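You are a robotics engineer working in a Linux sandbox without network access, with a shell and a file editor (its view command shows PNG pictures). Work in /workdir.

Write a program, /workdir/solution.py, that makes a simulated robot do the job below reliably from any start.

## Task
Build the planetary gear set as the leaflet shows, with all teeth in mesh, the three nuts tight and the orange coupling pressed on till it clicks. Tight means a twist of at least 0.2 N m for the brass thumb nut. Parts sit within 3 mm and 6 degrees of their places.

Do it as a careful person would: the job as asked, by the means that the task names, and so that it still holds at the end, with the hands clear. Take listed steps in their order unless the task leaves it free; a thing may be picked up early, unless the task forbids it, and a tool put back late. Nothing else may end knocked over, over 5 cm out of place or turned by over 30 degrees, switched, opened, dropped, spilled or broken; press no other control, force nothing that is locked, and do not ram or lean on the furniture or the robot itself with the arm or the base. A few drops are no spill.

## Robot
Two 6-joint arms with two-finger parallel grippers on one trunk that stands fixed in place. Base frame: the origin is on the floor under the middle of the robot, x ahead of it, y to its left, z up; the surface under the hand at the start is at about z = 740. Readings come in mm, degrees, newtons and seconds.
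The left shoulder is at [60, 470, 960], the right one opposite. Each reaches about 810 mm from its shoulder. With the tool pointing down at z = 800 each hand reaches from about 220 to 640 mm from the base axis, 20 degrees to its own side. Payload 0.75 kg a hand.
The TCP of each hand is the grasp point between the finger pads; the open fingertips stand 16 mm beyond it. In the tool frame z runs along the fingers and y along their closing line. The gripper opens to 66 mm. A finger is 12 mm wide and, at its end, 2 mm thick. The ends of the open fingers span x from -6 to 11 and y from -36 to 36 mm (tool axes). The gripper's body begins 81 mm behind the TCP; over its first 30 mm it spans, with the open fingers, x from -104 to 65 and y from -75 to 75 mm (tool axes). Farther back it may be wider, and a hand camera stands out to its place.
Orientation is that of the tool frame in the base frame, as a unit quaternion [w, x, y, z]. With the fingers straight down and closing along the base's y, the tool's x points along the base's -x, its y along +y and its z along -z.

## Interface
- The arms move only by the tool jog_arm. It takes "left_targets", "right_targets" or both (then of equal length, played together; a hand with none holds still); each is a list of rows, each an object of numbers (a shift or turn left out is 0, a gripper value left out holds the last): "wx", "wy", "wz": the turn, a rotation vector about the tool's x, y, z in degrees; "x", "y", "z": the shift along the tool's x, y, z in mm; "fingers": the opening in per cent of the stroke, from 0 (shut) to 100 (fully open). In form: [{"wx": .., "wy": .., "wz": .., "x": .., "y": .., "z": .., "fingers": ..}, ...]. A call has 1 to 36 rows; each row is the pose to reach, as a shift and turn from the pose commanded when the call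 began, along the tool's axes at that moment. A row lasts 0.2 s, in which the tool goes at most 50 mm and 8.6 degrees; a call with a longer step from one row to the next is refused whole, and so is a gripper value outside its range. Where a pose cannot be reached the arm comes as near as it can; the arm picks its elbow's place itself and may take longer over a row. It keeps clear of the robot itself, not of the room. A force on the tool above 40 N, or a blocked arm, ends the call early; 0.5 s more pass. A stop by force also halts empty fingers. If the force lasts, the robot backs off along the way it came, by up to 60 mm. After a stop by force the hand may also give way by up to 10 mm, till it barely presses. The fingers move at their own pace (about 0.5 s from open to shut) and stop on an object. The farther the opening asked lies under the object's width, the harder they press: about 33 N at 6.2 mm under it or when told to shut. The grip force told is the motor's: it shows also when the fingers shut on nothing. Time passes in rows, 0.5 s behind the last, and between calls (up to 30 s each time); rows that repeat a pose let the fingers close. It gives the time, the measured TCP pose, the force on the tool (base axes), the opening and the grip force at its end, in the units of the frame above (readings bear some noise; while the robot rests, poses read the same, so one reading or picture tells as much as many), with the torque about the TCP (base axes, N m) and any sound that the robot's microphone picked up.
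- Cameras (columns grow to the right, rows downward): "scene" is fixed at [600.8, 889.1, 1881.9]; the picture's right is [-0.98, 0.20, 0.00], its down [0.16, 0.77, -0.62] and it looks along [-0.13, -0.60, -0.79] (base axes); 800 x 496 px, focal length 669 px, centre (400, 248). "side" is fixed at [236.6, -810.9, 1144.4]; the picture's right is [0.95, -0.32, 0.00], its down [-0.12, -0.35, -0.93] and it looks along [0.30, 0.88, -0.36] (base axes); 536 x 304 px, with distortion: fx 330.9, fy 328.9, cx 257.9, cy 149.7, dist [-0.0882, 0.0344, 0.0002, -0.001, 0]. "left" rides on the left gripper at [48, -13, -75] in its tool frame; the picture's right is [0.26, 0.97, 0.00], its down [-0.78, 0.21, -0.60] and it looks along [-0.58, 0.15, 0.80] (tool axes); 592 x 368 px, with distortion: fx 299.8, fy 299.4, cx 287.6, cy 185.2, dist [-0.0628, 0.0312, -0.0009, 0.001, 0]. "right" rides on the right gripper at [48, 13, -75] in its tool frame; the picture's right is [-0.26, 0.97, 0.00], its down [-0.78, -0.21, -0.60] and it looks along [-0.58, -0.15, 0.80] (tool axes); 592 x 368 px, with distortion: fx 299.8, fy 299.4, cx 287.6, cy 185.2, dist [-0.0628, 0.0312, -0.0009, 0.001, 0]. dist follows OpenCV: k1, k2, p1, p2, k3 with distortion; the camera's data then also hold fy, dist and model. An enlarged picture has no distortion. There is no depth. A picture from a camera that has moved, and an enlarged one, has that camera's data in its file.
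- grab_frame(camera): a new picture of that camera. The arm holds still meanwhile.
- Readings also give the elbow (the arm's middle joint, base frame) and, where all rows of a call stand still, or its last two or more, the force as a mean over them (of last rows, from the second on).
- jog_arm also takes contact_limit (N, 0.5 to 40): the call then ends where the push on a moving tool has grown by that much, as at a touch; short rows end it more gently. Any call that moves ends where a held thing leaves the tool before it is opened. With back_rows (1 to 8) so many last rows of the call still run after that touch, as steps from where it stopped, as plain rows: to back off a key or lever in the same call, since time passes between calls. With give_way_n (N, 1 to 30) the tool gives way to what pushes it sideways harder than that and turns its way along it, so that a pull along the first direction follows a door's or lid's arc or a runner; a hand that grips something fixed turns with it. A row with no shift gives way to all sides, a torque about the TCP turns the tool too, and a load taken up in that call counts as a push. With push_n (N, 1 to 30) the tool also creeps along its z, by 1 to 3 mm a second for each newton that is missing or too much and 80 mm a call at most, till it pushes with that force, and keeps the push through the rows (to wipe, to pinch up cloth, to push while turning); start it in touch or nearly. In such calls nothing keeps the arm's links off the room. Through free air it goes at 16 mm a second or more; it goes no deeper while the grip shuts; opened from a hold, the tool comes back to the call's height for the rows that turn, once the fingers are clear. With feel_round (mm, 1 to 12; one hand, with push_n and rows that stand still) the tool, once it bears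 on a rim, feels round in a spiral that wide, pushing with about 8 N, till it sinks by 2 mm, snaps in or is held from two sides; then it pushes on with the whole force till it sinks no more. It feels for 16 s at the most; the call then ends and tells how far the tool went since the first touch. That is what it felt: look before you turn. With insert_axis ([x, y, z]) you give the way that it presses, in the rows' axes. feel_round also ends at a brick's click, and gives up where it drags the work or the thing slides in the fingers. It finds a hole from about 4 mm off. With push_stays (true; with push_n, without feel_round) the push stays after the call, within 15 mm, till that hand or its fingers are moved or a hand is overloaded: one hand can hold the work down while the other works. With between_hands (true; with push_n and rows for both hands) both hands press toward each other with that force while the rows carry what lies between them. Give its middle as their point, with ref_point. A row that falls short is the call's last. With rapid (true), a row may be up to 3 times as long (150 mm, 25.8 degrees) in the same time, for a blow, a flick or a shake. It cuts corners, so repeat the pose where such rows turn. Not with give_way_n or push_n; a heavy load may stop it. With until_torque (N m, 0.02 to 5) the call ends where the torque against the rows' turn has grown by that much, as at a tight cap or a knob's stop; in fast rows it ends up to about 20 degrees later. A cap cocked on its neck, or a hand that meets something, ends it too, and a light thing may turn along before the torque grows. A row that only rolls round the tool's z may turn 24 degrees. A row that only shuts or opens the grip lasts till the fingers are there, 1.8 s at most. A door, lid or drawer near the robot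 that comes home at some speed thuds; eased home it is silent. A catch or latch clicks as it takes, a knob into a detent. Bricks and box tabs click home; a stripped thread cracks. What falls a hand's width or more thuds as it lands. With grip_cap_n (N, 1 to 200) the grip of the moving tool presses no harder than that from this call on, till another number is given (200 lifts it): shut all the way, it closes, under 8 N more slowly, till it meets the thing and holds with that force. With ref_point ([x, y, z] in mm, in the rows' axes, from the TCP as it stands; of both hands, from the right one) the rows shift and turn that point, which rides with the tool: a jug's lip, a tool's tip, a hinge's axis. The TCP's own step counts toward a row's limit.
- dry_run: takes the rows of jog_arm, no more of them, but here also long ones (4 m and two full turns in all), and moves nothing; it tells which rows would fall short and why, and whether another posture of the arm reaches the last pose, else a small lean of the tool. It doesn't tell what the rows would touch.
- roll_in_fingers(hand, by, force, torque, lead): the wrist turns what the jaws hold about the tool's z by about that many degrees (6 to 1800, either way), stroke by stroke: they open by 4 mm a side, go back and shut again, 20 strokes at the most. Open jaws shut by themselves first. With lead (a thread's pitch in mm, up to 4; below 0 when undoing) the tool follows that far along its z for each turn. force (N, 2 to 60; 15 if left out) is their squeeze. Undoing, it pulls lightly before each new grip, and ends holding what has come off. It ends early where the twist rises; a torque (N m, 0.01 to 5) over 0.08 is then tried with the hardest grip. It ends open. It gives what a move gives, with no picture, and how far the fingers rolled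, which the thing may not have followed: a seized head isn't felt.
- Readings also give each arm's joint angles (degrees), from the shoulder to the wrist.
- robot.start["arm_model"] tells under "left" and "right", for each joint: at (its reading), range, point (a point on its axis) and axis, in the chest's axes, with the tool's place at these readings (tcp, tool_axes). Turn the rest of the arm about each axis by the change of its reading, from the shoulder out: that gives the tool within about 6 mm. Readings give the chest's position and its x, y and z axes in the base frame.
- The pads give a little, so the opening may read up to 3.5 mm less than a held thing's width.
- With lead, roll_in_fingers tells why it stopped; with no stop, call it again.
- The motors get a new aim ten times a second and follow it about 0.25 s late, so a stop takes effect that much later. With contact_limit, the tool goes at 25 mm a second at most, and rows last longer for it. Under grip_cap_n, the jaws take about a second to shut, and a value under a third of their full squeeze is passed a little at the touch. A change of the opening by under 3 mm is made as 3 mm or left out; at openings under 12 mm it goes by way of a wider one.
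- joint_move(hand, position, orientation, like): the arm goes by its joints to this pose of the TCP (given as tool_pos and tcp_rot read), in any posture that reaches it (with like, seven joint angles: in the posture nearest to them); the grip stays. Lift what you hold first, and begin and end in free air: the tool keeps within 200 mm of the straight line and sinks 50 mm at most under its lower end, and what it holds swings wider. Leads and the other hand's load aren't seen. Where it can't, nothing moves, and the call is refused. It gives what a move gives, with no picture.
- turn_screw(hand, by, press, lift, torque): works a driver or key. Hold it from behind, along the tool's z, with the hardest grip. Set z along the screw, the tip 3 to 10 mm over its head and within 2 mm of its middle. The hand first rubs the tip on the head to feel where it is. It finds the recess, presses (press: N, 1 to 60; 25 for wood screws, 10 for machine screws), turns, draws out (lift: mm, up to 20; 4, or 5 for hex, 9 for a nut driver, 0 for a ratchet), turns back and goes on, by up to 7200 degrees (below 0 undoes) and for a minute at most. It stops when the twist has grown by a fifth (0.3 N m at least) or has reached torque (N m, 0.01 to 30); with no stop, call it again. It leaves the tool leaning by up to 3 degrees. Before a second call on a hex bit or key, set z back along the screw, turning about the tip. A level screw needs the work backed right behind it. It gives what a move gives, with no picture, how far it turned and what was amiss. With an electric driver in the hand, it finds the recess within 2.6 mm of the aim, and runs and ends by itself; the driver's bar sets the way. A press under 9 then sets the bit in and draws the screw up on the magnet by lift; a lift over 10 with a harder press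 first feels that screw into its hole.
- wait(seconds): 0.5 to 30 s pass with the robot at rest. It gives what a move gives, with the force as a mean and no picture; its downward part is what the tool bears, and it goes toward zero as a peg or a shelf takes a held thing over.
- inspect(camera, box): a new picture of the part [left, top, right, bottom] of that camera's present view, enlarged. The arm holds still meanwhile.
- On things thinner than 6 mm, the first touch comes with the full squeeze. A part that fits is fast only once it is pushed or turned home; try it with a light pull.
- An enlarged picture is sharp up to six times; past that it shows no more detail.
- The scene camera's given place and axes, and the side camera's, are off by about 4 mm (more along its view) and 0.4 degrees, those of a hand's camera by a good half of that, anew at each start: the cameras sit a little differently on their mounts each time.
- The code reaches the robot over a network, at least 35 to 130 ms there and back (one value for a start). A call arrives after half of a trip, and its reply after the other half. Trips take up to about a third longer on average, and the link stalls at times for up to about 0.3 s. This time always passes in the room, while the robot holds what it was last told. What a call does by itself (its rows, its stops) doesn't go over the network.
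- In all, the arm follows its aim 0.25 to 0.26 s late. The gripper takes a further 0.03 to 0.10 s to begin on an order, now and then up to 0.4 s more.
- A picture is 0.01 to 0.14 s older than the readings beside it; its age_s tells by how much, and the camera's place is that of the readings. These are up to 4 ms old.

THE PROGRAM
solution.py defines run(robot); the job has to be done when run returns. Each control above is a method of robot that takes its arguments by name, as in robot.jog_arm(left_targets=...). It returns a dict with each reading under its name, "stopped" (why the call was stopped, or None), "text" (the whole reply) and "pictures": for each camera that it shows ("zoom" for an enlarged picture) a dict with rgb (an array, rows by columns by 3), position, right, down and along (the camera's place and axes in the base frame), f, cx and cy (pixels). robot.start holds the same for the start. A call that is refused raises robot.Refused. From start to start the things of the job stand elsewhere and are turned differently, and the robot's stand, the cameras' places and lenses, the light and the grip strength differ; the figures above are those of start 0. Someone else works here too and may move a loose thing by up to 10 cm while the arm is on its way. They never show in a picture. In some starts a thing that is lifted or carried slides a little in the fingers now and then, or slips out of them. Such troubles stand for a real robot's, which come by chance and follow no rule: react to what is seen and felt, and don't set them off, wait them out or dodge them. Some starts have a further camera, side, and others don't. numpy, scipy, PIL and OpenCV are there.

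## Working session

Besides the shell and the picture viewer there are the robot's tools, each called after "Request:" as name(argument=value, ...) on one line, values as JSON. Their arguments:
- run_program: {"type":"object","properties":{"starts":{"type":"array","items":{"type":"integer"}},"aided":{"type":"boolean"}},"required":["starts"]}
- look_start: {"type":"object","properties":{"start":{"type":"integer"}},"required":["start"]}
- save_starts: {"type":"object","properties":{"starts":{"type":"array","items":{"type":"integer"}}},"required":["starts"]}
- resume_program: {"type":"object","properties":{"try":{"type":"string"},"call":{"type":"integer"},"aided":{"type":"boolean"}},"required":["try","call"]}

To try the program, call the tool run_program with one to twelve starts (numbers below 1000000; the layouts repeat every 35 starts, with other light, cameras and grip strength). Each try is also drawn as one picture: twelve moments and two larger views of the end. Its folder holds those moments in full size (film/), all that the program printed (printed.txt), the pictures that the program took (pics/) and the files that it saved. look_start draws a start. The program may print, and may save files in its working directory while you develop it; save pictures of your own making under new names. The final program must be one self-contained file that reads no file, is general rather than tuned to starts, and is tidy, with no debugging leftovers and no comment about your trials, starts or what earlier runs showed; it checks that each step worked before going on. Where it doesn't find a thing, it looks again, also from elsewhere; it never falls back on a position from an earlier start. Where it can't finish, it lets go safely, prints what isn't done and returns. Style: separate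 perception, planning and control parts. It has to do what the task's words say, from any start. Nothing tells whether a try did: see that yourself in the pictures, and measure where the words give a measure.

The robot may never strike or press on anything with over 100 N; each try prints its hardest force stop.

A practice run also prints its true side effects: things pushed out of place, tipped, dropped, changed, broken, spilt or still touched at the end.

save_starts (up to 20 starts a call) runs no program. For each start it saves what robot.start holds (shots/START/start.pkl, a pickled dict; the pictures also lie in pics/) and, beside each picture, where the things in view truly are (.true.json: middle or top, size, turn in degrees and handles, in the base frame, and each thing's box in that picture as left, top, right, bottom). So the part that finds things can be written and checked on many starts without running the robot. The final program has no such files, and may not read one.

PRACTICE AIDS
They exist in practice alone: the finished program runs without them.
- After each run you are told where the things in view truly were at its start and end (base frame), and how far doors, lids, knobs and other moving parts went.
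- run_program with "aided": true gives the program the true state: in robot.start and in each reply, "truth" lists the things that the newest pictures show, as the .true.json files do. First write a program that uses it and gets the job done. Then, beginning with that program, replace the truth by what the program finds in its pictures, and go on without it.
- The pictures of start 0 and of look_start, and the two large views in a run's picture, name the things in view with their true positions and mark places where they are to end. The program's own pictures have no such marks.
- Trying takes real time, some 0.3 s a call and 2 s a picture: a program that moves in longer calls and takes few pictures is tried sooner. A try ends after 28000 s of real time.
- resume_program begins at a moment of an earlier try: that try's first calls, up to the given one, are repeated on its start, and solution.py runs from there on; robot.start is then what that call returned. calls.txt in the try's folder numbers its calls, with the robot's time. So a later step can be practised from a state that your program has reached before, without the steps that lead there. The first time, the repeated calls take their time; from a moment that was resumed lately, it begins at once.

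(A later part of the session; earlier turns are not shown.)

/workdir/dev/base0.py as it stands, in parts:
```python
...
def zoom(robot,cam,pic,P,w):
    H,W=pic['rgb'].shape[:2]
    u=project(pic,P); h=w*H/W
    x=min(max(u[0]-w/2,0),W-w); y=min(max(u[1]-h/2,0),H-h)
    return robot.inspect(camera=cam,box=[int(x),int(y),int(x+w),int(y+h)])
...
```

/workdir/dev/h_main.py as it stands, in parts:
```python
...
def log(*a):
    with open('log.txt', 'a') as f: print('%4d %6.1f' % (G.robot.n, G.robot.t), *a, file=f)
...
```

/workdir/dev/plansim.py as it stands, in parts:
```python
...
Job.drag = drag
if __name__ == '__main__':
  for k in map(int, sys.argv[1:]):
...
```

```bash
cd /workdir; grep -h -A14 "SETUP" runs/040_start56/log.txt | cut -c1-170; sed -n '92,104p' runs/040_start56/calls.txt; echo; for s in 51 52 49; do echo == $s; grep -h -A34 "MOUNT.*ring" runs/040_start$s/log.txt | cut -c1-150 | head -42; done
```

```text
 110  156.4 SETUP left missing ['thumb nut'] 23
 110  156.4 BLOCKED drag left gear housing (445 94) cost 10.5 head -97 lean 0 -> (406 104) ['thumb nut']
 110  156.4 CARRY left thumb nut (319 202) cost 0.3 head -46 lean 0 -> (210 150)
 112  171.1  loose 0.67 [ 0.6  1.1  0.  -0.  -0.   0. ]
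 115  174.9  gripped w 24.4 F 32.9 err [-0.3 -0.2 -1. ]
 117  176.7  held 0.91 n72 [0.4 0.4 1.  0.9 0.2 0.1]
 119  178.9  held 0.87 n73 [-0.   0.   0.1  0.1 -0.  -0. ]
 120  180.2  sink 6.0 [ 2.   6.8 51.1 -0.3 -0.3  1.3] F [ 3.3 -5.2 -2.4]
 121  186.0  sink -3.0 [ 1.8  8.1 55.5 -0.7 -0.3  1.8] F [-0.4  2.8  2.2]
 123  187.9 !! heard thud
 124  190.3 DRAG left gear housing (445 94) cost 7.5 head -97 lean 0 -> (406 104) side -1
 129  205.4 !! MISHAP the fingers missed the gear housing
 129  205.4 DRAG left gear housing (445 94) cost 6.7 head -104 lean 0 -> (407 108) side -1
 134  217.7 !! MISHAP the fingers missed the gear housing
 134  217.7 DRAG left gear housing (445 94) cost 6.7 head -104 lean 0 -> (408 108) side -1
92 140.2 s inspect
93 141.1 s inspect
94 142.1 s inspect
95 143.2 s inspect
96 143.8 s inspect
97 144.4 s inspect
98 144.9 s inspect
99 145.4 s inspect
100 148.3 s jog_arm
101 148.4 s inspect
102 148.5 s inspect
103 149.4 s inspect
104 150.7 s inspect

== 51
 215  336.7 MOUNT right large bearing (298 -53) cost 4.0 head 60 lean 0 -> (434 -132)
 217  342.8  loose 0.85 [4.6 2.6 0.4 0.  0.  0. ]
 220  346.6  gripped w 40.9 F 32.9 err [ 0.4 -0.1 -1.5]
 222  348.3  held 0.84 n171 [ 0.1 -0.5 -0.  -0.2  0.1 -0. ]
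 224  353.0  held 0.84 n171 [-0.  -0.   0.1  0.   0.1 -0. ]
 225  353.0  align [ 1.6  0.3 12.9  0.1  0.  -0. ] asm 0.66 n125 [-0.3 -0.3  0.3] 
 227  354.1  align [ 0.9 -0.8 11.1  0.1  0.1 -0. ] asm 0.67 n127 [ 0.1 -0.3  0.3] 
 229  355.2  align [ 1.6  0.1  9.9  0.2 -0.2 -0. ] asm 0.63 n123 [0.  0.  0.4] 
 231  356.2  align [-0.2  0.5  9.1 -0.1  0.1  0.1] asm 0.65 n126 [ 0.1 -0.3  0.2] 
 232  358.0  sink -1.2 [-0.6 -0.5  0.6  0.2  0.1 -0.1] F [2.7 2.4 6.3]
 237  362.9   asm 0.76 n168 [-0.3 -0.1  0.1] 
 238  362.9  seated 0.88 n175 [-0.3 -0.5  0.7 -0.2 -0.  -0.1]
 238  362.9 CARRY left planet carrier (548 231) cost 3.9 head -26 lean 6 -> (280 -60)
 241  373.1  loose 0.71 [ 3.5  3.6  0.6  0.1 -0.   0.5]
 244  377.2  gripped w 11.1 F 32.7 err [-0.7  0.7 -0.6]
 246  379.0  held 0.79 n119 [ 0.4 -0.2 -0.2  0.3  0.2  0.1]
 248  385.2  held 0.70 n119 [-0.  -0.1 -0.  -0.2  0.1 -0.1]
 249  386.9  sink 6.0 [ 1.1 -2.8  9.9 -0.9 -0.4 -0. ] F [-1.2  3.5  1.5]
 250  388.8  sink -3.0 [ 1.1 -3.1  1.5 -0.9 -0.4 -0. ] F [-0.1  2.   1.8]
 253  393.1 MOUNT right planet carrier (280 -63) cost 0.0 head 62 lean 0 -> (434 -133)
 256  403.8  loose 0.66 [-1.2  0.6  0.1  0.   0.   0.2]
 259  407.8  gripped w 10.9 F 33.2 err [-0.  -0.1 -1. ]
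 261  409.5  held 0.69 n121 [-0.1  0.3  0.5  0.2  0.8  0.2]
 263  414.4  held 0.60 n121 [ 0.1  0.1  0.5  0.4 -0.3 -0.1]
 264  414.4  align [ 1.7 -1.6 17.2  0.1 -0.4 -0.6] asm 0.63 n170 [ 0.1 -0.1  0.2] 
 266  415.6  align [-0.6 -0.6 16.5 -0.1  0.3 -0.1] asm 0.64 n173 [0.3 0.1 0.2] 
 267  417.6  sink 4.0 [-0.7 -1.   2.3 -0.1  0.1 -0.1] F [-0.8 -0.8  1.9]
 268  418.8  sink -3.0 [ 0.2  0.7  0.5  0.3 -0.2 -0.1] F [-10.6  -9.6   6.4]
 273  424.3   asm 0.66 n254 [ 0.1  0.  -0.2] 
 274  424.3  seated 0.58 n229 [ 0.4  0.9 -0.2  0.1  0.  -0.3]
 274  424.3 MOUNT right planet pin (360 14) cost 0.0 head 58 lean 0 -> (410 -149)
 276  429.1  loose 0.66 [ 4.2  2.5  0.1  0.1 -0.  -0. ]
 279  432.9  gripped w 8.6 F 33.1 err [ 0.1 -0.4 -0.4]
 281  434.7  held 0.85 n55 [0.3 0.2 2.1 0.7 0.  0. ]
 283  439.6  held 0.79 n56 [-0.1 -0.1  0.3 -0.  -0.1 -0. ]
--
 521  786.0 MOUNT right ring gear (510 -560) cost 1.5 head -4 lean 0 -> (434 -132)
 523  792.6  loose 0.88 [ 0.4 -0.1  1.9  0.  -0.1 -0.1]
 526  796.4  gripped w 12.4 F 33.1 err [ 0.6 -0.2 -0.6]
 528  798.2  held 0.90 n31 [-0.8 -1.2 -0.7 -1.2 -0.1 -0.4]
 530  804.2  held 0.87 n31 [-0.1  0.1  0.1  0.3  0.3  0. ]
 531  804.2  align [-1.2 -0.7 53.2  0.2  0.2  0.4] asm 0.59 n98 [-0.2  0.5 -0.1] carrier 0.54 58.2
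== 52
 124  206.2 MOUNT right large bearing (280 61) cost 4.0 head 68 lean 0 -> (452 -138)
 127  217.1  loose 0.88 [ 0.  -1.3  0.2  0.  -0.  -0. ]
 130  222.1  gripped w 40.6 F 32.8 err [-0.1 -0.1 -1.1]
 132  223.9  held 0.85 n169 [-0.1 -0.7  0.2 -0.2 -0.1  0. ]
 134  229.5  held 0.87 n169 [ 0.  -0.   0.1 -0.1  0.   0. ]
 135  229.5  align [ 2.1  0.6 14.2  0.4 -0.1 -0.2] asm 0.70 n116 [-0.1  0.1  0.1] 
 137  230.9  align [ 0.1 -0.9 11.6 -0.3 -0.2  0.1] asm 0.70 n115 [-0.2  0.1  0.1] 
 139  231.8  align [-1.2 -0.4 10.3  0.   0.2  0. ] asm 0.69 n115 [-0.3  0.1  0.1] 
 141  233.2  align [-0.5 -0.3 10.   0.   0.1  0.1] asm 0.68 n116 [-0.2  0.   0.1] 
 142  235.1  sink -1.2 [-0.1  0.5  0.2  0.1  0.1 -0.1] F [1.1 0.  5.3]
 147  240.1   asm 0.77 n164 [-0.2  0.   0. ] 
 148  240.1  seated 0.90 n181 [-0.1  0.   0.5 -0.   0.  -0.1]
 148  240.1 CARRY left planet carrier (527 400) cost 4.3 head -9 lean 0 -> (320 50)
 151  250.0  loose 0.72 [-1.1  3.  -0.1 -0.  -0.   0.1]
 154  254.1  gripped w 11.3 F 33.5 err [0.  0.3 0.3]
 156  255.9  held 0.75 n160 [-0.6  0.6  0.2  0.2  0.   0.3]
 158  261.5  held 0.71 n161 [-0.1 -0.   0.1 -0.1  0.  -0. ]
 159  263.0  sink 6.0 [0.1 0.  6.6 0.1 0.1 0.1] F [ 1.7 -0.8  1.8]
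 160  264.6  sink -3.0 [-0.8  0.2 -0.5  0.1  0.1  0.1] F [ 1.8 -1.5  8.3]
 163  269.9 MOUNT right planet carrier (319 51) cost 1.3 head 49 lean 6 -> (453 -138)
 166  280.2  loose 0.70 [ 0.1 -0.7 -0.1  0.   0.  -0.1]
 169  284.2  gripped w 11.3 F 33.0 err [ 0.  -0.9 -1.2]
 171  286.0  held 0.71 n111 [-0.5 -0.1 -0.2 -0.4  0.5 -0. ]
 173  291.5  held 0.72 n112 [ 0.1 -0.   0.4  0.2 -0.2 -0.1]
 174  291.5  align [ 1.2 -1.9 18.5  0.2 -0.3 -0.3] asm 0.69 n158 [-0.1  0.2  0.2] 
 176  293.0  align [-1.6 -2.  15.8 -0.3  0.1  0.1] asm 0.69 n157 [-0.2  0.3  0.2] 
 178  294.1  align [-0.6  0.6 15.1  0.2  0.1 -0. ] asm 0.70 n162 [0.1 0.  0.1] 
 179  296.0  sink 4.0 [-0.3 -0.6  2.9  0.  -0.  -0.1] F [-2.3 -1.1  2.1]
 180  297.2  sink -3.0 [ 0.1  0.3 -0.   0.2 -0.  -0. ] F [-9.  -8.   4.6]
 185  303.3   asm 0.72 n229 [-0.1  0.  -0.1] 
 186  303.3  seated 0.68 n186 [ 0.3  0.6 -0.1  0.   0.  -0.3]
 186  303.3 MOUNT right planet pin (378 27) cost 0.7 head 57 lean 0 -> (429 -156)
 188  309.2  loose 0.64 [-2.4  3.6  0.2  0.1 -0.  -0. ]
 191  314.1 !! MISHAP the fingers missed the planet pin
 191  314.1 MOUNT right planet pin (376 30) cost 0.8 head 58 lean 6 -> (429 -156)
--
 495  766.0 MOUNT right ring gear (496 -492) cost 1.7 head -18 lean 6 -> (452 -138)
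 497  771.8  loose 0.88 [-0.2 -0.   0.4  0.  -0.   0.1]
 501  776.7  gripped w 12.5 F 32.9 err [ 0.  -0.5 -0.7]
 503  778.5  held 0.88 n60 [ 0.3  0.4 -1.9  0.5 -1.6 -0.4]
 505  785.4  held 0.85 n61 [-0.  -0.  -0.1 -0.1 -0.2 -0.1]
 506  785.4  align [ 2.3  3.5 51.9  0.5 -0.2 -0.4] asm 0.75 n82 [-0.1 -0.1  0.2] carrier 0.71 65.1
== 49
 104  174.6 MOUNT left large bearing (466 305) cost 4.0 head -22 lean 0 -> (438 116)
 106  181.0  loose 0.90 [ 3.1  9.6 -0.  -0.   0.   0. ]
 109  185.6  gripped w 40.7 F 33.0 err [-0.4  0.4 -1.2]
 111  187.5  held 0.86 n171 [ 0.7 -0.4  1.   0.  -0.2 -0. ]
 113  192.7  held 0.86 n171 [-0.  0.  0. -0.  0. -0.]
 114  192.7  align [-1.5  1.1 12.1  0.3  0.3 -0.1] asm 0.67 n119 [0.  0.2 0.2] 
 116  194.1  align [-0.6 -0.2  9.6  0.1  0.3 -0.1] asm 0.64 n119 [0.1 0.2 0.4] 
 117  196.1  sink -1.2 [ 0.7 -0.2  3.  -0.1  0.1 -0.2] F [-5.1  4.2  9.8]
 119  200.1  held 0.87 n170 [ 0.3 -0.2  0.1 -1.5 -3.3  0. ]
 119  200.1  ! work 1.5 4 [ 0.5 -0.2  2.9 -1.5 -3.5 -0.2] F [ 0.1 -0.7 10.2]
 120  201.7  sink -1.2 [ 0.8 -0.4  3.4 -0.4 -0.5  0. ] F [-10.6  10.9   9. ]
 122  205.8  held 0.86 n170 [-0.   0.   0.  -0.   0.1 -0. ]
 122  205.8  ! work 3.0 6 [-0.1  0.   3.4 -0.1 -0.1 -0. ] F [-6.1  4.6 10.8]
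 123  207.2  sink -1.2 [ 0.8 -0.3  3.2 -0.  -0.3 -0.1] F [-0.6 -0.5 11. ]
 125  211.2  held 0.88 n170 [ 0.1 -0.  -0.1 -0.  -0.1  0. ]
 125  211.2  ! work 3.0 9 [ 0.3  0.1  3.1 -0.2 -0.5 -0. ] F [ 1.  -1.1 15.3]
 126  212.6  sink -1.2 [ 0.8 -0.4  3.3 -0.2 -0.5 -0. ] F [-10.4   9.8   8.3]
 128  216.7  held 0.88 n170 [ 0.  0. -0.  0.  0.  0.]
 128  216.7  ! work 1.5 9 [ 0.3  0.1  3.1 -0.2 -0.4 -0. ] F [-4.1  3.7 13.7]
 129  218.1  sink -1.2 [ 0.8 -0.4  3.3 -0.1 -0.5 -0. ] F [-2.5  2.8  9.5]
 129  218.1 !! MISHAP the large bearing caught on its way in
 132  225.0  held 0.85 n170 [-0.   0.  -0.   0.1  0.1  0. ]
 133  226.6  sink 6.0 [ 0.9 -2.1  7.2 -0.3 -0.2  0.2] F [-4.1  1.6  3.1]
 134  228.4  sink -3.0 [ 1.3 -1.9  0.4 -0.3 -0.3 -0.1] F [-5.6  1.9  8.7]
 137  232.4 MOUNT left large bearing (470 312) cost 4.8 head -21 lean 6 -> (438 116)
 139  235.1  loose 0.88 [-0.5  0.4  0.1  0.  -0.   0. ]
 142  239.2  gripped w 40.7 F 33.2 err [-0.6 -0.2  0.3]
 144  241.1  held 0.87 n169 [ 0.8 -0.5  0.3  0.1 -0.  -0. ]
 146  246.3  held 0.89 n169 [-0. -0.  0. -0.  0. -0.]
 147  246.3  align [-1.3 -1.1 13.2 -0.   0.2  0.2] asm 0.65 n119 [0.1 0.1 0.2] 
 149  247.7  align [-1.9  0.3  8.1  0.1  0.5  0. ] asm 0.68 n118 [-0.1  0.1  0.2] 
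 151  248.9  align [0.  0.4 7.2 0.  0.1 0.5] asm 0.66 n114 [0.2 0.3 0.3] 
 152  250.7  sink -1.2 [ 0.9 -0.7  1.1 -0.1 -0.1 -0.1] F [-0.4  1.  10.1]
 157  255.8   asm 0.74 n163 [ 0.  -0.  -0.1] 
 158  255.8  seated 0.91 n179 [ 0.1 -0.1  0.5 -0.  -0.   0. ]
 158  255.8 MOUNT left planet carrier (586 522) cost 0.0 head -9 lean 0 -> (438 116)
 160  262.1  loose 0.73 [ 9.8  6.3  0.4  0.  -0.1  0.9]
 163  266.2  gripped w 11.0 F 32.6 err [ 0.3 -0.  -1.2]
 165  268.1  held 0.76 n107 [-0.1 -0.2  0.5  0.7  0.4  0.1]
 167  275.1  held 0.73 n106 [ 0.1 -0.1  0.5 -0.4 -0.3  0.1]
 168  275.1  align [-1.6 -0.4 16.9 -0.5 -0.3  0.7] asm 0.68 n158 [-0.2  0.2  0. ] 
 170  276.5  align [-2.1  0.6 14.9  0.3  0.   0.2] asm 0.71 n154 [-0.2  0.1  0.1] 
```

```bash
cd /workdir; cat > dev/lg <<'EOF'
#!/bin/bash
# lg RUN_START FROM TO [exclude regex]
awk -v a=$2 -v b=$3 '$1>=a && $1<=b' /workdir/runs/$1/log.txt | grep -Ev "${4:-^$}" | sed -E 's/  +/ /g; s/\[ /[/g; s/ \]/]/g' | cut -c1-${W:-135}
EOF
chmod +x dev/lg; for s in $(seq 47 58); do echo "$s: $(grep -E '!! (MISHAP|heard|STOP)' runs/040_start$s/log.txt | sed -E 's/ +[0-9.]+ !! / /; s/MISHAP the //; s/STOP .*/STOP/; s/^ +//' | tr '\n' ';' | cut -c1-600)"; done; dev/lg 040_start51 531 565; dev/lg 040_start52 506 540
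```

```text
47: 101 STOP;104 STOP;107 STOP;631 nut does not come tight;641 STOP;641 thumb nut slipped out of the fingers;765 thumb nut caught on its way in;
48: 208 fingers missed the planet pin;473 sun gear shaft caught on its way in;692 STOP;697 nut does not run down its stud;707 STOP;707 thumb nut slipped out of the fingers;849 thumb nut caught on its way in;
49: 129 large bearing caught on its way in;272 bronze bush is not where it was;491 ring gear does not sit in its place;498 STOP;501 STOP;503 STOP;504 ring gear slipped out of the fingers;
50: 104 thumb nut is not where it was;111 STOP;113 STOP;115 STOP;118 STOP;123 STOP;135 STOP;289 fingers missed the bronze bush;465 fingers missed the thumb nut;
51: 122 STOP;125 STOP;128 STOP;138 STOP;147 STOP;202 STOP;563 ring gear does not sit in its place;571 STOP;572 STOP;572 ring gear slipped out of the fingers;
52: 91 STOP;191 fingers missed the planet pin;425 fingers missed the planet gear;530 ring gear does not sit in its place;538 STOP;538 ring gear slipped out of the fingers;
53: 167 STOP;168 STOP;169 STOP;170 STOP;171 STOP;172 STOP;173 STOP;174 STOP;175 STOP;176 STOP;178 STOP;179 STOP;181 STOP;182 STOP;185 STOP;187 STOP;190 STOP;200 STOP;203 STOP;220 STOP;588 ring gear caught on its way in;623 ring gear caught on its way in;730 carrier top caught on its way in;741 heard thud;
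54: 135 STOP;135 planet gear slipped out of the fingers;158 STOP;161 STOP;530 STOP;530 ring gear slipped out of the fingers;554 fingers missed the ring gear;559 fingers missed the ring gear;564 fingers missed the ring gear;
55: 120 STOP;124 STOP;222 fingers missed the planet pin;573 housing cover does not sit in its place;709 nut does not come tight;719 STOP;719 thumb nut slipped out of the fingers;
56: 123 heard thud;129 fingers missed the gear housing;134 fingers missed the gear housing;139 fingers missed the gear housing;144 fingers missed the gear housing;149 fingers missed the gear housing;
57: 139 STOP;142 STOP;145 STOP;287 bronze bush is not where it was;551 sun gear shaft caught on its way in;
58: 198 STOP;200 STOP;202 STOP;204 STOP;207 STOP;210 STOP;215 STOP;622 carrier top does not sit in its place;725 fingers missed the small bearing;752 small bearing does not sit in its place;
 531 804.2 align [-1.2 -0.7 53.2 0.2 0.2 0.4] asm 0.59 n98 [-0.2 0.5 -0.1] carrier 0.54 58.2
 533 805.4 align [-2. -0.5 51.6 0.1 0.1 0.1] asm 0.58 n96 [0.2 0.5 -0.3] carrier 0.55 57.8
 535 806.5 align [-1.7 -0.7 48.1 -0.2 0.4 0.3] asm 0.59 n95 [-0.1 0.6 0.] carrier 0.54 58.2
 537 807.5 align [-0.8 0.7 48.3 0.1 0.3 -0.1] asm 0.59 n97 [-0. 0.6 -0.4] carrier 0.53 57.8
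 538 809.2 sink 40.0 [0.8 0.4 47.7 0. -0.3 -0.] F [-1.6 -1.8 11.9]
 540 813.1 held 0.86 n32 [0.1 0. 0.2 -0.3 -0.3 -0.1]
 540 813.1 ! work 1.5 4 [-1.3 -0.1 41.3 -0.1 0.4 -0.5] F [1.4 0.4 -3.9]
 541 814.2 sink 40.0 [-0.8 -0.4 39.2 -0.1 0.3 -0.4] F [-1.1 -1.4 -2.7]
 543 815.8 align [0.1 -0.2 34.7 0.2 -0.2 -0.2] asm 0.55 n86 [0.5 0.5 -0.4] carrier 0.54 57.6
 544 819.0 sink 10.5 [1.1 -0.8 26.2 0.1 -0.8 1.7] F [-7. -7.9 20.8]
 546 823.0 held 0.59 n29 [1.6 -2.6 3. -4.5 -3.3 -1.]
 546 823.0 ! work 1.5 4 [1.2 -2.8 26. -4.6 -3.5 1.] F [6.4 3.9 -0.1]
 547 825.6 sink 10.5 [0.7 -1.6 14. -0.4 -0.6 1.5] F [-8.8 -7.3 -1.6]
 549 829.5 held 0.84 n30 [-1.1 1.5 4.7 1.3 0.3 1.8]
 549 829.5 ! work 3.0 6 [-0.7 -0.3 13.7 1.1 -0.1 3.3] F [2.5 -0.1 -2.9]
 550 831.0 sink 10.5 [-0.4 -0.4 12.9 -0.1 -0.4 2.7] F [10.5 6.8 -7.]
 551 833.0 sink 0.9 [0. -0.6 12.6 -0.2 -0.7 2.7] F [-7.6 -8.3 16.2]
 556 838.7 asm 0.61 n114 [0.4 0.6 -0.] carrier 0.57 58.1
 557 838.7 seated 0.90 n86 [-0.4 0.3 15. 2.3 -0.5 -0.2]
 559 841.8 asm 0.60 n142 [0.1 0.4 -0.2] carrier 0.51 58.4
 560 841.8 seated 0.88 n133 [-0.1 0.5 15. 2.6 -0.7 -0.2]
 562 847.0 asm 0.59 n150 [0. 0.1 0.2] carrier 0.58 58.6
 563 847.0 seated 0.85 n140 [0. 0.2 14.9 2.6 -0.6 0.2]
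 563 847.0 !! MISHAP the ring gear does not sit in its place
 563 847.0 MOUNT right ring gear (434 -132) cost 1.2 head -3 lean 0 -> (434 -132)
 565 852.5 seated 0.90 n79 [-0.3 0.3 15. 2.4 -0.5 -0.2]
 565 852.5 loose 0.90 [-0.2 -0. -0.2 -0.1 0.1 -0.2]
 506 785.4 align [2.3 3.5 51.9 0.5 -0.2 -0.4] asm 0.75 n82 [-0.1 -0.1 0.2] carrier 0.71 65.1
 508 786.9 align [1.5 2.5 49.4 0.4 -0.2 -0.2] asm 0.78 n85 [0.2 -0.1 0.1] carrier 0.72 65.1
 510 788.1 align [0.4 1. 47.4 0.2 -0. 0.] asm 0.79 n80 [-0. -0.1 0.2] carrier 0.72 65.1
 511 789.6 sink 40.0 [0.2 0.3 39.2 0.3 -0.1 0.1] F [-2.2 -1.3 -2.]
 513 791.2 align [-0.1 0.1 24.6 0.2 0. -0.2] asm 0.72 n67 [0.2 0. 0.] carrier 0.68 65.9
 514 793.6 sink 10.5 [-0.2 -0.9 15. 0.3 0.1 0.3] F [-2.6 -3. 5.8]
 516 797.6 held 0.69 n59 [0.6 0. -0.6 0.7 -0.6 0.1]
 516 797.6 ! work 1.5 4 [0.5 0.1 11.8 0.9 -0.4 0.1] F [-2.3 -2.7 0.3]
 517 798.7 sink 10.5 [0.6 -0.5 11.8 0.2 -0.1 0.2] F [6.7 7.8 -4.6]
 518 800.7 sink -0.2 [0.2 -0.7 11.3 -0.3 0.3 0.3] F [-9.1 -6.7 21.]
 523 806.5 asm 0.63 n116 [0.2 0. 0.2] carrier 0.55 67.2
 524 806.5 seated 0.92 n109 [-0.4 -0.1 13.7 -0.1 2.5 0.1]
 526 811.5 asm 0.63 n133 [0.3 0.1 -0.2] carrier 0.58 67.5
 527 811.5 seated 0.88 n133 [0.1 0.1 14.3 -0.3 2.5 -0.2]
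 529 816.8 asm 0.69 n144 [0.4 -0.2 0.2] carrier 0.61 67.7
 530 816.8 seated 0.90 n139 [-0.4 -0. 13.7 -0.2 2.5 0.2]
 530 816.8 !! MISHAP the ring gear does not sit in its place
 530 816.8 MOUNT right ring gear (453 -138) cost 2.0 head 78 lean 6 -> (453 -138)
 532 820.6 seated 0.90 n110 [-0.4 -0.1 13.7 -0.1 2.6 0.2]
 532 820.6 loose 0.90 [0.2 0.1 0.1 0.1 0. 0.1]
 535 824.9 gripped w 12.5 F 33.2 err [0.2 -0.9 -0.3]
 537 826.7 held 0.60 n66 [0.9 -0.8 -3.7 2. 0.2 -2.2]
 538 828.0 !! STOP stopped in row 3 (right hand): the force on the tool passed its limit at 40 N (the readings are from after the
 538 828.0 !! MISHAP the ring gear slipped out of the fingers
 538 828.0 SEARCH ring gear
```

```bash
cd /workdir; ls runs/040_start52/pics | wc -l; ls runs/040_start52/pics | tail -3; ls runs/040_start52/d | grep -E "^0(4[5-9]|5[0-3])" | tr '\n' ' '; sed -n 1,75p src/e_fit.py
```

```text
610
740_zoom.png
741_zoom.json
741_zoom.png
0452_seated.jpg 0455_loose.jpg 0460_held.jpg 0462_held.jpg 0470_loose.jpg 0476_held.jpg 0478_held.jpg 0479_align.jpg 0481_align.jpg 0483_align.jpg 0485_align.jpg 0495_seated.jpg 0497_loose.jpg 0503_held.jpg 0505_held.jpg 0506_align.jpg 0508_align.jpg 0510_align.jpg 0513_align.jpg 0516_held.jpg 0524_seated.jpg 0527_seated.jpg 0530_seated.jpg 0532_loose.jpg 0532_seated.jpg 0537_held.jpg 

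# ======================================================================== perception

Fit = collections.namedtuple('Fit', 'pose score count information')
Patch = collections.namedtuple('Patch', 'area spot radius mask whole')
WOOD = np.float32([0.15, -0.26])                    # a hue: the logarithms of red and of blue over green


def looseness(spread, frame=np.eye(4), pivot=None):
    """Covariance of a twist in frame, for these spreads of shift and turn in the pivot's frame."""
    change = np.eye(6) if pivot is None else twists_from(frame, pivot)
    return change @ np.diag(np.square(spread)) @ change.T


class Picture:
    """An undistorted picture from a hand's camera, and the fitting of shapes to its edges."""

    def __init__(self, data, model, opening):
        self.rgb, self.model, self.gripper = data['rgb'], model, Gripper(opening)
        self.f, self.centre = float(data['f']), np.array([data['cx'] - 0.5, data['cy'] - 0.5])
        self.size = np.array(self.rgb.shape[1::-1])
        axes = Rotation.from_matrix(np.array([data['right'], data['down'], data['along']], float).T).as_matrix()
        self.joints = solve_joints(model.side, pose(axes, data['position']) @ inverse(MOUNTS[model.side]))
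        self.camera = model.tool(self.joints) @ model.mount
        self.tone = cv2.GaussianBlur(np.log(self.rgb.astype(np.float32) + 20), (0, 0), 0.9)
        self._directions = {}

    @property
    def tool(self):
        return self.camera @ inverse(self.model.mount)

    def pixels(self, points, camera=None):
        points = apply(inverse(self.camera if camera is None else camera), points)
        return points[..., :2] / np.maximum(points[..., 2:], 1.0) * self.f + self.centre

    def on_level(self, pixel, z):
        """The point at height z that a pixel shows."""
        ray = self.camera[:3, :3] @ np.r_[(np.asarray(pixel) - self.centre) / self.f, 1.0]
        return self.camera[:3, 3] + ray * (z - self.camera[2, 3]) / min(ray[2], -0.05)

    def scale(self, point):
        """Pixels to the millimetre at a point."""
        return self.f / max(apply(inverse(self.camera), point)[2], 20.0)

    def hull_of(self, points):
        return cv2.convexHull(np.clip(self.pixels(points), -3e4, 3e4).astype(np.int32))

    def inside(self, pixels):
        return ((pixels > 2) & (pixels < self.size - 3)).all(-1)

    def fingers(self):
        """Where the fingers cover the picture."""
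        mask = np.zeros(self.rgb.shape[:2], np.uint8)
        for side in (1, -1):
            corners = (Gripper.FINGER.corners + [0, self.gripper.opening / 2, 0]) * [1, side, 1]
            cv2.fillConvexPoly(mask, self.hull_of(apply(self.tool, corners)), 1)
        return cv2.dilate(mask, np.ones((int(self.f / 40), int(self.f / 40)), np.uint8)) > 0

    def directions(self, shrink):
        """Doubled edge direction at each pixel of the shrunk picture; its length tells how clear the edge is."""
        if shrink not in self._directions:
            tone = cv2.resize(self.tone, None, fx=1 / shrink, fy=1 / shrink, interpolation=cv2.INTER_AREA)
            self._directions[shrink] = edge_directions(tone)
        return self._directions[shrink]

    def hue(self):
        """The hue of each pixel, counted from the table's."""
        hue = self.tone[..., [0, 2]] - self.tone[..., 1:2]
        wood = (np.abs(hue - WOOD).max(2) < 0.13) & (self.tone[..., 1] > 4.3)
        return hue - (np.median(hue[wood], axis=0) if wood.mean() > 0.05 else WOOD)
```

```bash
cd /workdir; sed -n 75,203p src/e_fit.py; python - <<'EOF'
import cv2, numpy as np, re
# map call numbers to picture files
L=[l.split() for l in open('/workdir/runs/040_start52/calls.txt')]
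import glob
fs=sorted(glob.glob('/workdir/runs/040_start52/pics/*zoom.png'))
print(len(fs), sum(1 for l in L if l[-1]=='inspect'), fs[:3])
EOF
cat dev/h_common.py | head -30
```

```text
    def odd(self):
        """Where the picture shows something other than bare table: another hue, or a sharp edge."""
        slope = np.mean(cv2.Sobel(self.tone, -1, 1, 0, scale=0.125) ** 2 + cv2.Sobel(self.tone, -1, 0, 1, scale=0.125) ** 2, axis=2)
        return (np.linalg.norm(self.hue, axis=2) > 0.17) | (slope > 0.055 ** 2)

    def view_depth(self):
        """How many pixels each pixel lies from the fingers and from the picture's border."""
        return cv2.distanceTransform(np.pad(~self.fingers[2:-2, 2:-2], 2).astype(np.uint8), cv2.DIST_L2, 3)

    def sample(self, image, points, camera=None):
        pixels = np.clip(np.round(self.pixels(points, camera)), 0, self.size - 1).astype(int)
        return image[pixels[..., 1], pixels[..., 0]]

    def covered(self, things, margin):
        """Where these things, and margin round them, cover the picture."""
        mask = np.zeros(self.rgb.shape[:2], np.uint8)
        for thing in things:
            if (thing.position - self.camera[:3, 3]) @ self.camera[:3, 2] > 50:
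                for hull in thing.kind.shape.hulls:
                    outline = self.hull_of(apply(thing.pose, hull))
                    cv2.fillConvexPoly(mask, outline, 1)
                    cv2.polylines(mask, [outline], True, 1, int(2 * margin * self.scale(thing.position)) + 1)
        return mask > 0

    def in_sight(self, points, hiders):
        eye = self.camera[:3, 3]
        seen = (np.abs(self.pixels(points) - self.size / 2) < self.size).all(1) & ((points - eye) @ self.camera[:3, 2] > 10)
        for shape, placed in [(self.gripper, self.tool), *hiders]:
            back = inverse(placed)
            seen[seen] = ~shape.hides(apply(back, points[seen]), apply(back, eye))
        return seen

    def outline(self, shape, placed, hiders=()):
        """A shape's edge points (in its frame), their pixels and normals, and which of them are in sight."""
        points, tangents = shape.edges_from(apply(inverse(placed), self.camera[:3, 3]))
        spots = apply(placed, points)
        pixels = self.pixels(spots)
        along = self.pixels(spots + 0.1 * tangents @ placed[:3, :3].T) - pixels
        normals = along[:, ::-1] * [1, -1] / np.maximum(np.linalg.norm(along, axis=1), 1e-9)[:, None]
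        return points, pixels, normals, self.in_sight(spots, [(shape, placed), *hiders])

    def edge_offsets(self, pixels, normals, reach):
        """Offset along each normal to the likeliest edge within reach, and how clear that edge is."""
        span = int(math.ceil(reach)) + 2
        steps = np.arange(-span, span + 0.1, 0.5, dtype=np.float32)
        profile = 0
        for side in (-1.5, 0, 1.5):
            start = pixels + side * normals[:, ::-1] * [1, -1]
            grid = (start[:, None] + steps[None, :, None] * normals[:, None]).astype(np.float32)
            profile = profile + cv2.remap(self.tone, grid, None, cv2.INTER_LINEAR, borderMode=cv2.BORDER_REPLICATE)
        slope = np.linalg.norm(profile[:, 2:] - profile[:, :-2], axis=2) / 3
        before, here, after, steps = slope[:, :-2], slope[:, 1:-1], slope[:, 2:], steps[2:-2]
        clear = here ** 2 / (here ** 2 + 0.03 ** 2)
        merit = np.where((here >= before) & (here > after), clear * here ** 0.25 * np.exp(-(steps / reach) ** 2), 0)
        best, rows = merit.argmax(1), np.arange(len(pixels))
        before, here, after = before[rows, best], here[rows, best], after[rows, best]
        fine = 0.25 * (before - after) / np.minimum(before - 2 * here + after, -1e-9)
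        return steps[best] + np.clip(fine, -0.25, 0.25), clear[rows, best] * (merit[rows, best] > 0)

    def slide(self, shape, guesses, reach, hiders=(), keep=3, grain=1.0):
        """Slides each guessed pose over its level, by up to reach; gives the poses that match the edges best."""
        scale = self.scale(guesses[0][:3, 3])
        shrink = int(np.clip(round(0.75 * grain * scale), 1, 8))
        field, span, found = self.directions(shrink), int(reach * scale / shrink) + 1, []
        for guess in guesses:
            points, pixels, normals, seen = self.outline(shape, guess, hiders)
            if seen.sum() < 8:
                continue
            cells, normals = np.round((pixels[seen] + 0.5) / shrink - 0.5).astype(int), normals[seen]
            low, high = cells.min(0), cells.max(0) + 1
            template = np.zeros((high[1] - low[1], high[0] - low[0], 2), np.float32)
            doubled = np.stack([normals[:, 0] ** 2 - normals[:, 1] ** 2, 2 * normals[:, 0] * normals[:, 1]], 1)
            np.add.at(template, (cells[:, 1] - low[1], cells[:, 0] - low[0]), doubled)
            window = cv2.warpAffine(field, np.float32([[1, 0, span - low[0]], [0, 1, span - low[1]]]),
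                                    tuple(int(v) for v in high - low + 2 * span), flags=cv2.INTER_NEAREST)
            scores = cv2.matchTemplate(window, template, cv2.TM_CCORR) / seen.sum()
            middle = apply(guess, points[seen].mean(0))
            for _ in range(keep):
                _, score, _, peak = cv2.minMaxLoc(scores)
                cv2.circle(scores, peak, 3, -1.0, -1)
                target = self.on_level(self.pixels(middle) + (np.array(peak) - span) * shrink, middle[2])
                found.append((score, shifted(guess, target - middle)))
        return [match[1] for match in sorted(found, key=lambda match: -match[0])[:keep]]

    def refine(self, shape, placed, loose, hiders=(), prior=None, reaches=(1.2, 0.8, 0.5, 0.3, 0.3)):
        """Draws a shape onto the picture's edges. It may leave its prior pose as the covariance loose allows."""
        prior, stiffness = placed if prior is None else prior, np.linalg.inv(loose)
        scale = self.scale(apply(placed, shape.points.mean(0)))
        for reach in np.clip(np.array(reaches) * scale, 2.0, 14.0):
            points, pixels, normals, seen = self.outline(shape, placed, hiders)
            seen &= self.inside(pixels)
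            if seen.sum() < 8:
                return Fit(placed, 0.0, 0, np.zeros((6, 6)))
            offsets, clear = self.edge_offsets(pixels[seen], normals[seen], reach)
            slope = self.pixel_slope(placed, points[seen], normals[seen])
            drift, step = pose_twist(inverse(prior) @ placed), np.zeros(6)
            for width in (reach, 0.6 * reach, 0.35 * reach):
                weights = clear / (1 + ((offsets - slope @ step) / width) ** 2) ** 2
                information = slope.T @ (slope * weights[:, None])
                step = np.linalg.solve(information + stiffness, slope.T @ (weights * offsets) - stiffness @ drift)
            placed = placed @ twist_pose(step)
        score = np.mean(clear * np.exp(-((offsets - slope @ step) / max(1.0, 0.15 * scale)) ** 2))
        return Fit(placed, float(score), int(seen.sum()), information)

    def pixel_slope(self, placed, points, normals):
        """How a twist of the shape, in its own frame, moves each edge point along its normal."""
        relative = inverse(self.camera) @ placed
        spots = apply(relative, points)
        depth = spots[:, 2:]
        pull = np.hstack([normals, -(normals * spots[:, :2]).sum(1, keepdims=True) / depth]) * self.f / depth
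        pull = pull @ relative[:3, :3]
        return np.hstack([pull, np.radians(np.cross(points, pull))])

    def search(self, shape, guesses, reach, spread, hiders=(), keep=3):
        """The best fit of a shape within reach of the guessed poses."""
        fits = [self.refine(shape, start, looseness(spread), hiders) for start in self.slide(shape, guesses, reach, hiders, keep)]
        return max(fits, key=merit_of, default=Fit(guesses[0], 0.0, 0, np.zeros((6, 6))))


def merit_of(fit):
    return fit.score * fit.count / (fit.count + 10)


def edge_directions(tone):
    gx, gy = cv2.Sobel(tone, -1, 1, 0, scale=0.125), cv2.Sobel(tone, -1, 0, 1, scale=0.125)
    xx, yy, xy = (gx * gx).sum(2), (gy * gy).sum(2), (gx * gy).sum(2)
    return np.dstack([xx - yy, 2 * xy]) / (xx + yy + 0.03 ** 2)[..., None]
301 301 ['/workdir/runs/040_start52/pics/008_zoom.png', '/workdir/runs/040_start52/pics/010_zoom.png', '/workdir/runs/040_start52/pics/013_zoom.png']


import pickle, time, os
class Rec:
    def __init__(s, robot, n=0): s.r = robot; s.n = n; s.start = robot.start if 'left' in robot.start.get('pictures', {}) and 'right' in robot.start['pictures'] else pickle.load(open('/workdir/shots/0/start.pkl', 'rb')); s.Refused = robot.Refused
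    def __getattr__(s, k):
        if k.startswith('__') or k == 'r': raise AttributeError(k)
        f = getattr(s.r, k)
        def g(**kw):
            s.n += 1
            return f(**kw)
        return g
```

```bash
cd /workdir; cat > dev/pp.py <<'EOF'
"""pp.py cols scale run:call ... -> v/t.png ; raw pictures of these calls"""
import sys, glob, cv2, numpy as np
def pic_file(run, call):
    L = [l.split() for l in open(f'/workdir/runs/{run}/calls.txt')]
    calls = [int(l[0]) for l in L if l[-1] == 'inspect']
    fs = sorted(glob.glob(f'/workdir/runs/{run}/pics/*zoom.png'), key=lambda f: int(f.split('/')[-1].split('_')[0]))
    calls = calls[len(calls) - len(fs):]
    return fs[max(i for i, c in enumerate(calls) if c <= call)]
if __name__ == '__main__':
    cols, sc = int(sys.argv[1]), float(sys.argv[2]); ims = []
    for a in sys.argv[3:]:
        run, call = a.split(':'); dbg = call.startswith('d'); call = int(call.lstrip('d'))
        f = sorted(glob.glob(f'/workdir/runs/{run}/d/{call:04d}_*'))[0] if dbg else pic_file(run, call)
        im = cv2.resize(cv2.imread(f), (int(592 * sc), int(368 * sc)), interpolation=cv2.INTER_CUBIC if sc > 1 else cv2.INTER_AREA)
        cv2.putText(im, a[4:], (4, im.shape[0] - 6), 0, 0.45, (0, 0, 255), 1); ims.append(im)
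    ims += [ims[0] * 0] * (-len(ims) % cols)
    cv2.imwrite('/workdir/v/t.png', np.vstack([np.hstack(ims[i:i + cols]) for i in range(0, len(ims), cols)]))
EOF
python dev/pp.py 2 1.15 040_start52:476 040_start52:495 040_start52:497 040_start52:527 040_start52:470 040_start52:513
```

```text
(no output)
```

View /workdir/v/t.png

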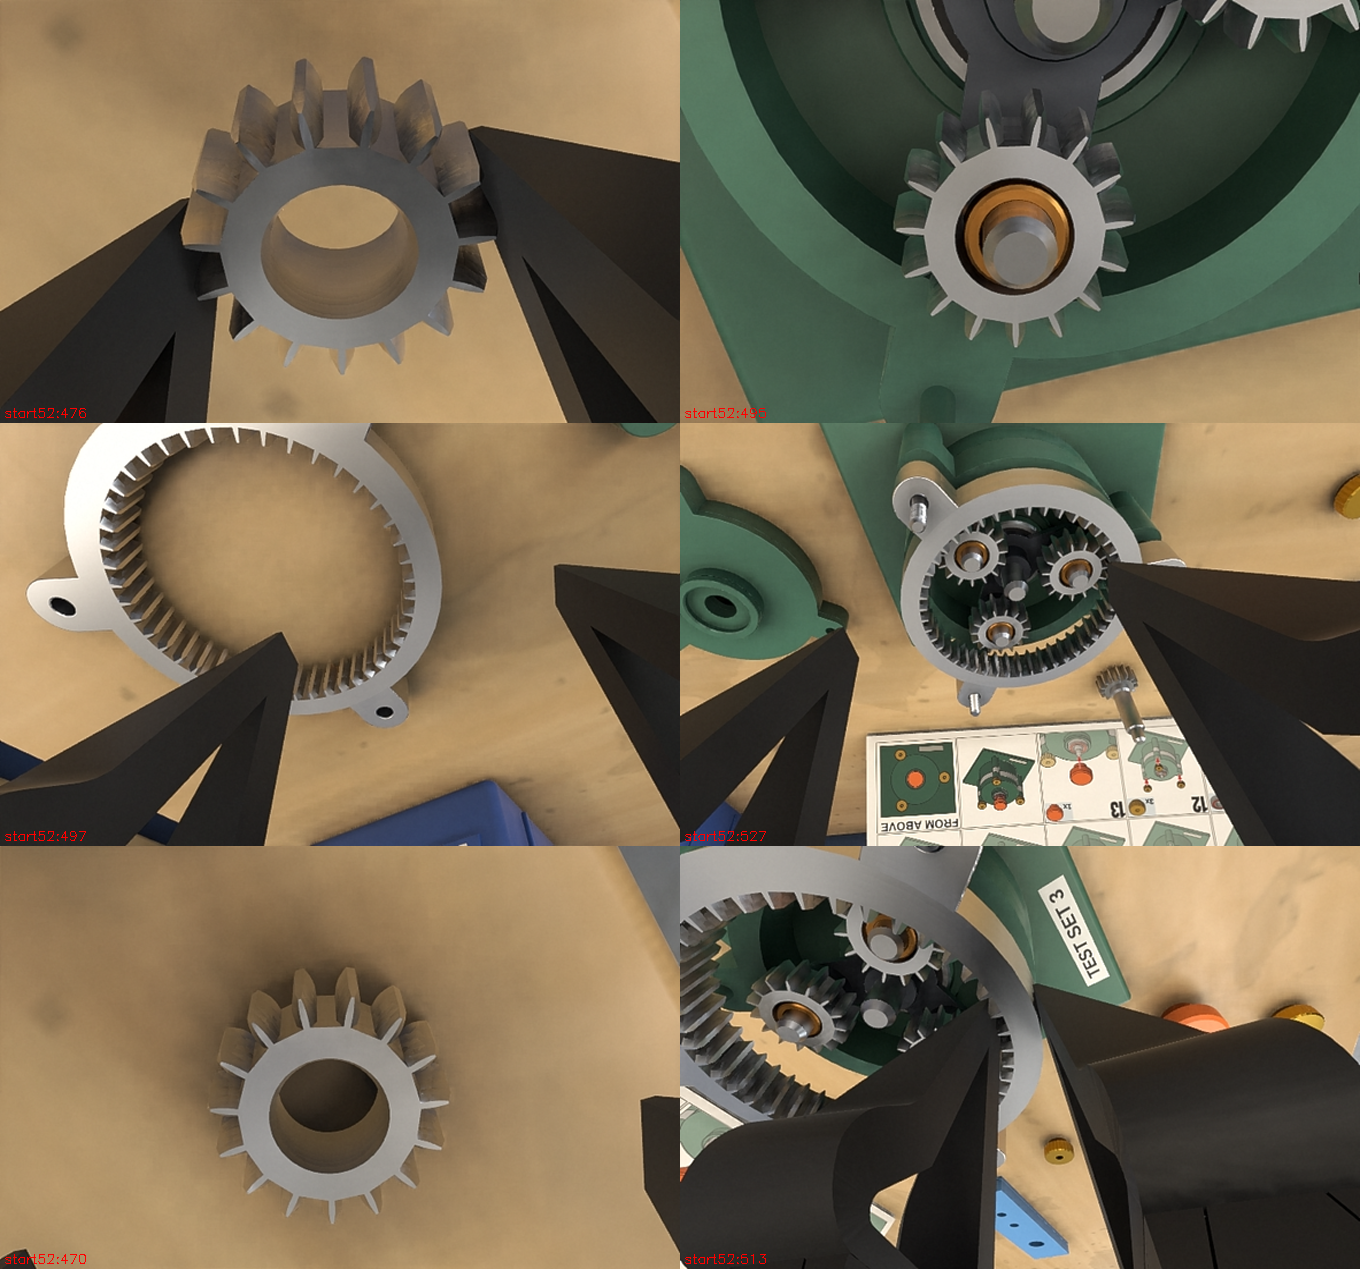

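```bash
cd /workdir; dev/lg 040_start48 452 473 "held|loose"; echo; dev/lg 040_start57 530 551 "held|loose"; echo; dev/lg 040_start53 566 590 "loose"; echo; for s in 47 48 49 51 53 55 57 58; do grep -E "MOUNT|  asm" runs/040_start$s/log.txt | awk '/MOUNT/{k=substr($5,1,2) substr($6,1,3)} /asm.*carrier/{printf "%s:%s ", k, $NF}' | cut -c1-200; echo; done
```

```text
 453 686.3 gripped w 13.4 F 32.9 err [0.7 0.1 -0.7]
 458 692.6 align [-0.4 0.9 24.5 0.1 0.1 0.1] asm 0.62 n115 [-0.1 0.5 -0.] carrier 0.53 -59.9
 460 693.7 align [0.7 0.3 23.1 0. -0.2 0.1] asm 0.62 n116 [0. 0.3 0.1] carrier 0.53 -59.9
 461 695.8 sink 11.8 [1.4 -0.5 15.1 0.1 -0.3 -0.2] F [0.5 -0.4 8.7]
 462 697.2 sink 21.8 [-0.8 0.8 20.8 0.1 0.3 -0.3] F [1.2 -1.7 -6.3]
 464 700.5 sink 11.8 [1. -0.2 15.6 -0.2 -0.2 -0.1] F [0.8 -1.9 5.2]
 465 701.9 sink 21.8 [-0.2 -0.4 21.5 0.1 -0.2 -0.] F [7.6 -5.7 -5.5]
 467 704.8 sink 11.8 [0.7 0.3 15.4 0.2 -0.1 -0.1] F [2.6 -1.9 9.5]
 468 706.2 sink 21.8 [-1. 1.1 20.3 0.2 0.4 -0.3] F [1.8 -1.3 -7.5]
 470 709.3 sink 11.8 [0.2 -0.1 15.2 -0.1 -0. -0.5] F [-4.2 2.9 4.4]
 471 710.9 sink 21.8 [0.4 -0.9 21.5 0.1 -0. -0.4] F [5.9 -4.4 -6.9]
 473 714.4 sink 11.8 [0.9 -0.6 14.8 0.1 -0.2 0.] F [0.3 -2.2 7.7]
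 473 714.4 !! MISHAP the sun gear shaft caught on its way in

 530 810.2 align [-1.6 0.5 19.1 0.1 0. 0.1] asm 0.69 n131 [0.5 0.2 0.1] carrier 0.67 -64.7
 532 812.8 sink 11.8 [1.9 -0.9 16.3 -0.3 -0.5 0.1] F [-3.9 4.6 2.7]
 533 813.9 sink 21.8 [1.3 -1.4 23.9 -0.1 -0.3 0.3] F [-0.5 0.7 -5.8]
 535 817.1 sink 11.8 [3.4 -5. 18.6 -1.1 -0.6 0.2] F [3.3 -5.2 10.]
 537 821.1 ! work 3.0 6 [-0.8 0.5 14.8 0.5 -0.8 0.2] F [-5.8 6.1 2.8]
 538 822.2 sink 11.8 [0.1 -0.1 13.6 0.2 -0.2 0.1] F [-10. 9.2 -0.5]
 539 823.4 sink 8.0 [0.8 -0.7 11.1 -0.1 -0.1 0.1] F [-1.1 0.9 3.7]
 540 824.8 sink 18.0 [1.2 -1.4 20.3 -0.3 -0.3 0.1] F [2.9 -3.1 -6.]
 542 828.0 sink 8.0 [2. -1.8 15.2 -0.3 -0.2 0.1] F [-1.3 2. 10.]
 543 829.0 sink 18.0 [0.4 0.5 17.4 0.1 0.1 0.2] F [2.9 -1.4 -5.9]
 545 831.8 sink 8.0 [1.8 -1.4 12.2 -0.2 -0.4 0.] F [1.3 -0.6 2.4]
 546 833.2 sink 18.0 [0.7 -3.4 20.1 -0.5 -0.2 0.] F [2.5 -2.7 -6.8]
 548 836.5 sink 8.0 [3. -2.1 15. -0.3 -0.4 0.2] F [-2.1 1.8 9.3]
 549 837.7 sink 18.0 [1.1 -1.6 19.4 -0.2 -0.2 0.1] F [8.6 -8.2 -4.]
 551 841.3 sink 8.0 [3.4 -2.8 14.6 -0.9 -0.5 0.2] F [3.8 -2.4 12.4]
 551 841.3 !! MISHAP the sun gear shaft caught on its way in

 566 811.1 align [0.7 1.9 54.3 0.9 -0.7 -0.4] asm 0.80 n45 [0.1 -0.1 -0.4] carrier 0.69 -56.6
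 568 812.4 align [-0.4 2.4 51.7 0.3 -0.4 -0.2] asm 0.74 n44 [-0.1 -0. -0.4] carrier 0.70 -56.7
 570 813.5 align [0.5 1.3 51.9 -0.1 -0.6 -0.2] asm 0.75 n46 [0.1 -0.3 -0.2] carrier 0.72 -56.7
 572 814.5 align [-0.4 1. 51.2 -0.1 0. -0.2] asm 0.72 n50 [-0.4 -0.2 -0.3] carrier 0.71 -56.7
 573 816.4 sink 40.0 [0. 0.5 41.8 -0.2 0.2 0.5] F [1.2 -0.2 -1.8]
 575 818.1 align [-0.7 0.4 24.7 -0.1 -0.1 0.5] asm 0.74 n38 [-0. -0.3 -0.3] carrier 0.61 -55.9
 576 820.4 sink 10.5 [0.5 -0.5 18. -0.2 0.3 0.8] F [-17.9 8.6 8.9]
 578 824.4 held 0.85 n31 [0.5 -0.3 -1. -0.1 -0.6 0.1]
 578 824.4 ! work 1.5 4 [0.4 0.3 16.9 -0.1 -0.2 1.1] F [-4.3 1.8 2.7]
 579 825.8 sink 10.5 [0.8 -0.8 16.8 -0.4 0. 1.] F [-12.4 7.2 5.8]
 581 829.8 held 0.86 n33 [0.1 -0.2 -0.2 -0.1 -0.1 0.1]
 581 829.8 ! work 3.0 6 [0.3 0.3 16.9 -0.2 0.2 1.2] F [-4.6 2. 5.]
 582 831.2 sink 10.5 [1. -0.9 17.1 -0.3 0.3 1.] F [-11.6 6.5 5.5]
 584 835.2 held 0.88 n32 [-0. -0.2 0.2 -0.1 0.3 0.1]
 584 835.2 ! work 3.0 9 [0.3 0.2 16.8 -0.2 0.7 1.3] F [1.3 -1.6 8.2]
 585 836.4 sink 10.5 [0.9 -0.5 16.6 -0.3 0.6 1.2] F [-4.5 2.7 7.9]
 587 840.4 held 0.82 n30 [-0. 0.1 0.1 -0.3 0.2 -0.]
 587 840.4 ! work 1.5 9 [0.4 -0.3 16.5 -0.3 0.6 1.4] F [1.6 -0.1 10.6]
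 588 841.6 sink 10.5 [0.9 -1. 16.2 -0.5 0.5 1.5] F [-13. 6.6 8.2]
 588 841.6 !! MISHAP the ring gear caught on its way in

plpin:60.4 plpin:58.7 plpin:58.3 brbus:59.0 brbus:59.2 brbus:59.5 plgea:59.4 plgea:59.7 plgea:59.3 rigea:60.5 sugea:60.3 catop:60.5 hocov:60.5 smbea:60.5 

plpin:-60.3 plpin:-57.6 plpin:-57.4 brbus:-57.7 brbus:-56.3 brbus:-60.1 plgea:-60.3 plgea:-60.1 plgea:-60.6 rigea:-59.8 sugea:-60.1 catop:-59.7 hocov:-59.9 smbea:-59.9 

plpin:-61.1 plpin:-59.7 plpin:-62.4 brbus:-63.1 brbus:-62.5 brbus:-60.4 plgea:-60.1 plgea:-57.8 plgea:-57.7 rigea:-55.5 rigea:-57.2 rigea:-56.8 

plpin:59.7 plpin:59.4 plpin:57.0 brbus:56.1 brbus:57.7 brbus:57.4 plgea:56.7 plgea:58.0 plgea:57.9 rigea:58.1 rigea:58.4 rigea:58.6 

plpin:-56.4 plpin:-56.6 plpin:-56.3 plpin:-57.2 brbus:-56.7 brbus:-57.0 brbus:-56.5 plgea:-54.6 plgea:-56.4 plgea:-56.1 rigea:-57.1 sugea:-56.0 

plpin:-179.7 plpin:-179.8 plpin:-179.8 plpin:179.3 brbus:178.5 brbus:179.1 brbus:178.8 plgea:178.5 plgea:177.9 plgea:178.2 rigea:178.0 sugea:179.1 catop:178.3 hocov:178.3 hocov:178.3 hocov:178.3 hocov

plpin:-59.9 plpin:-59.5 plpin:-61.1 plpin:-61.0 brbus:-62.3 brbus:-62.5 brbus:-62.3 plgea:-62.3 plgea:-62.2 plgea:-64.5 rigea:-66.8 sugea:-64.4 catop:-64.4 hocov:-64.2 smbea:-64.2 

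plpin:-178.6 plpin:-178.5 plpin:-179.6 plpin:-179.4 plpin:-179.6 brbus:177.8 brbus:176.9 brbus:176.9 plgea:176.0 plgea:175.6 plgea:175.3 rigea:175.8 sugea:175.3 catop:174.4 catop:174.0 catop:174.4 cat
```

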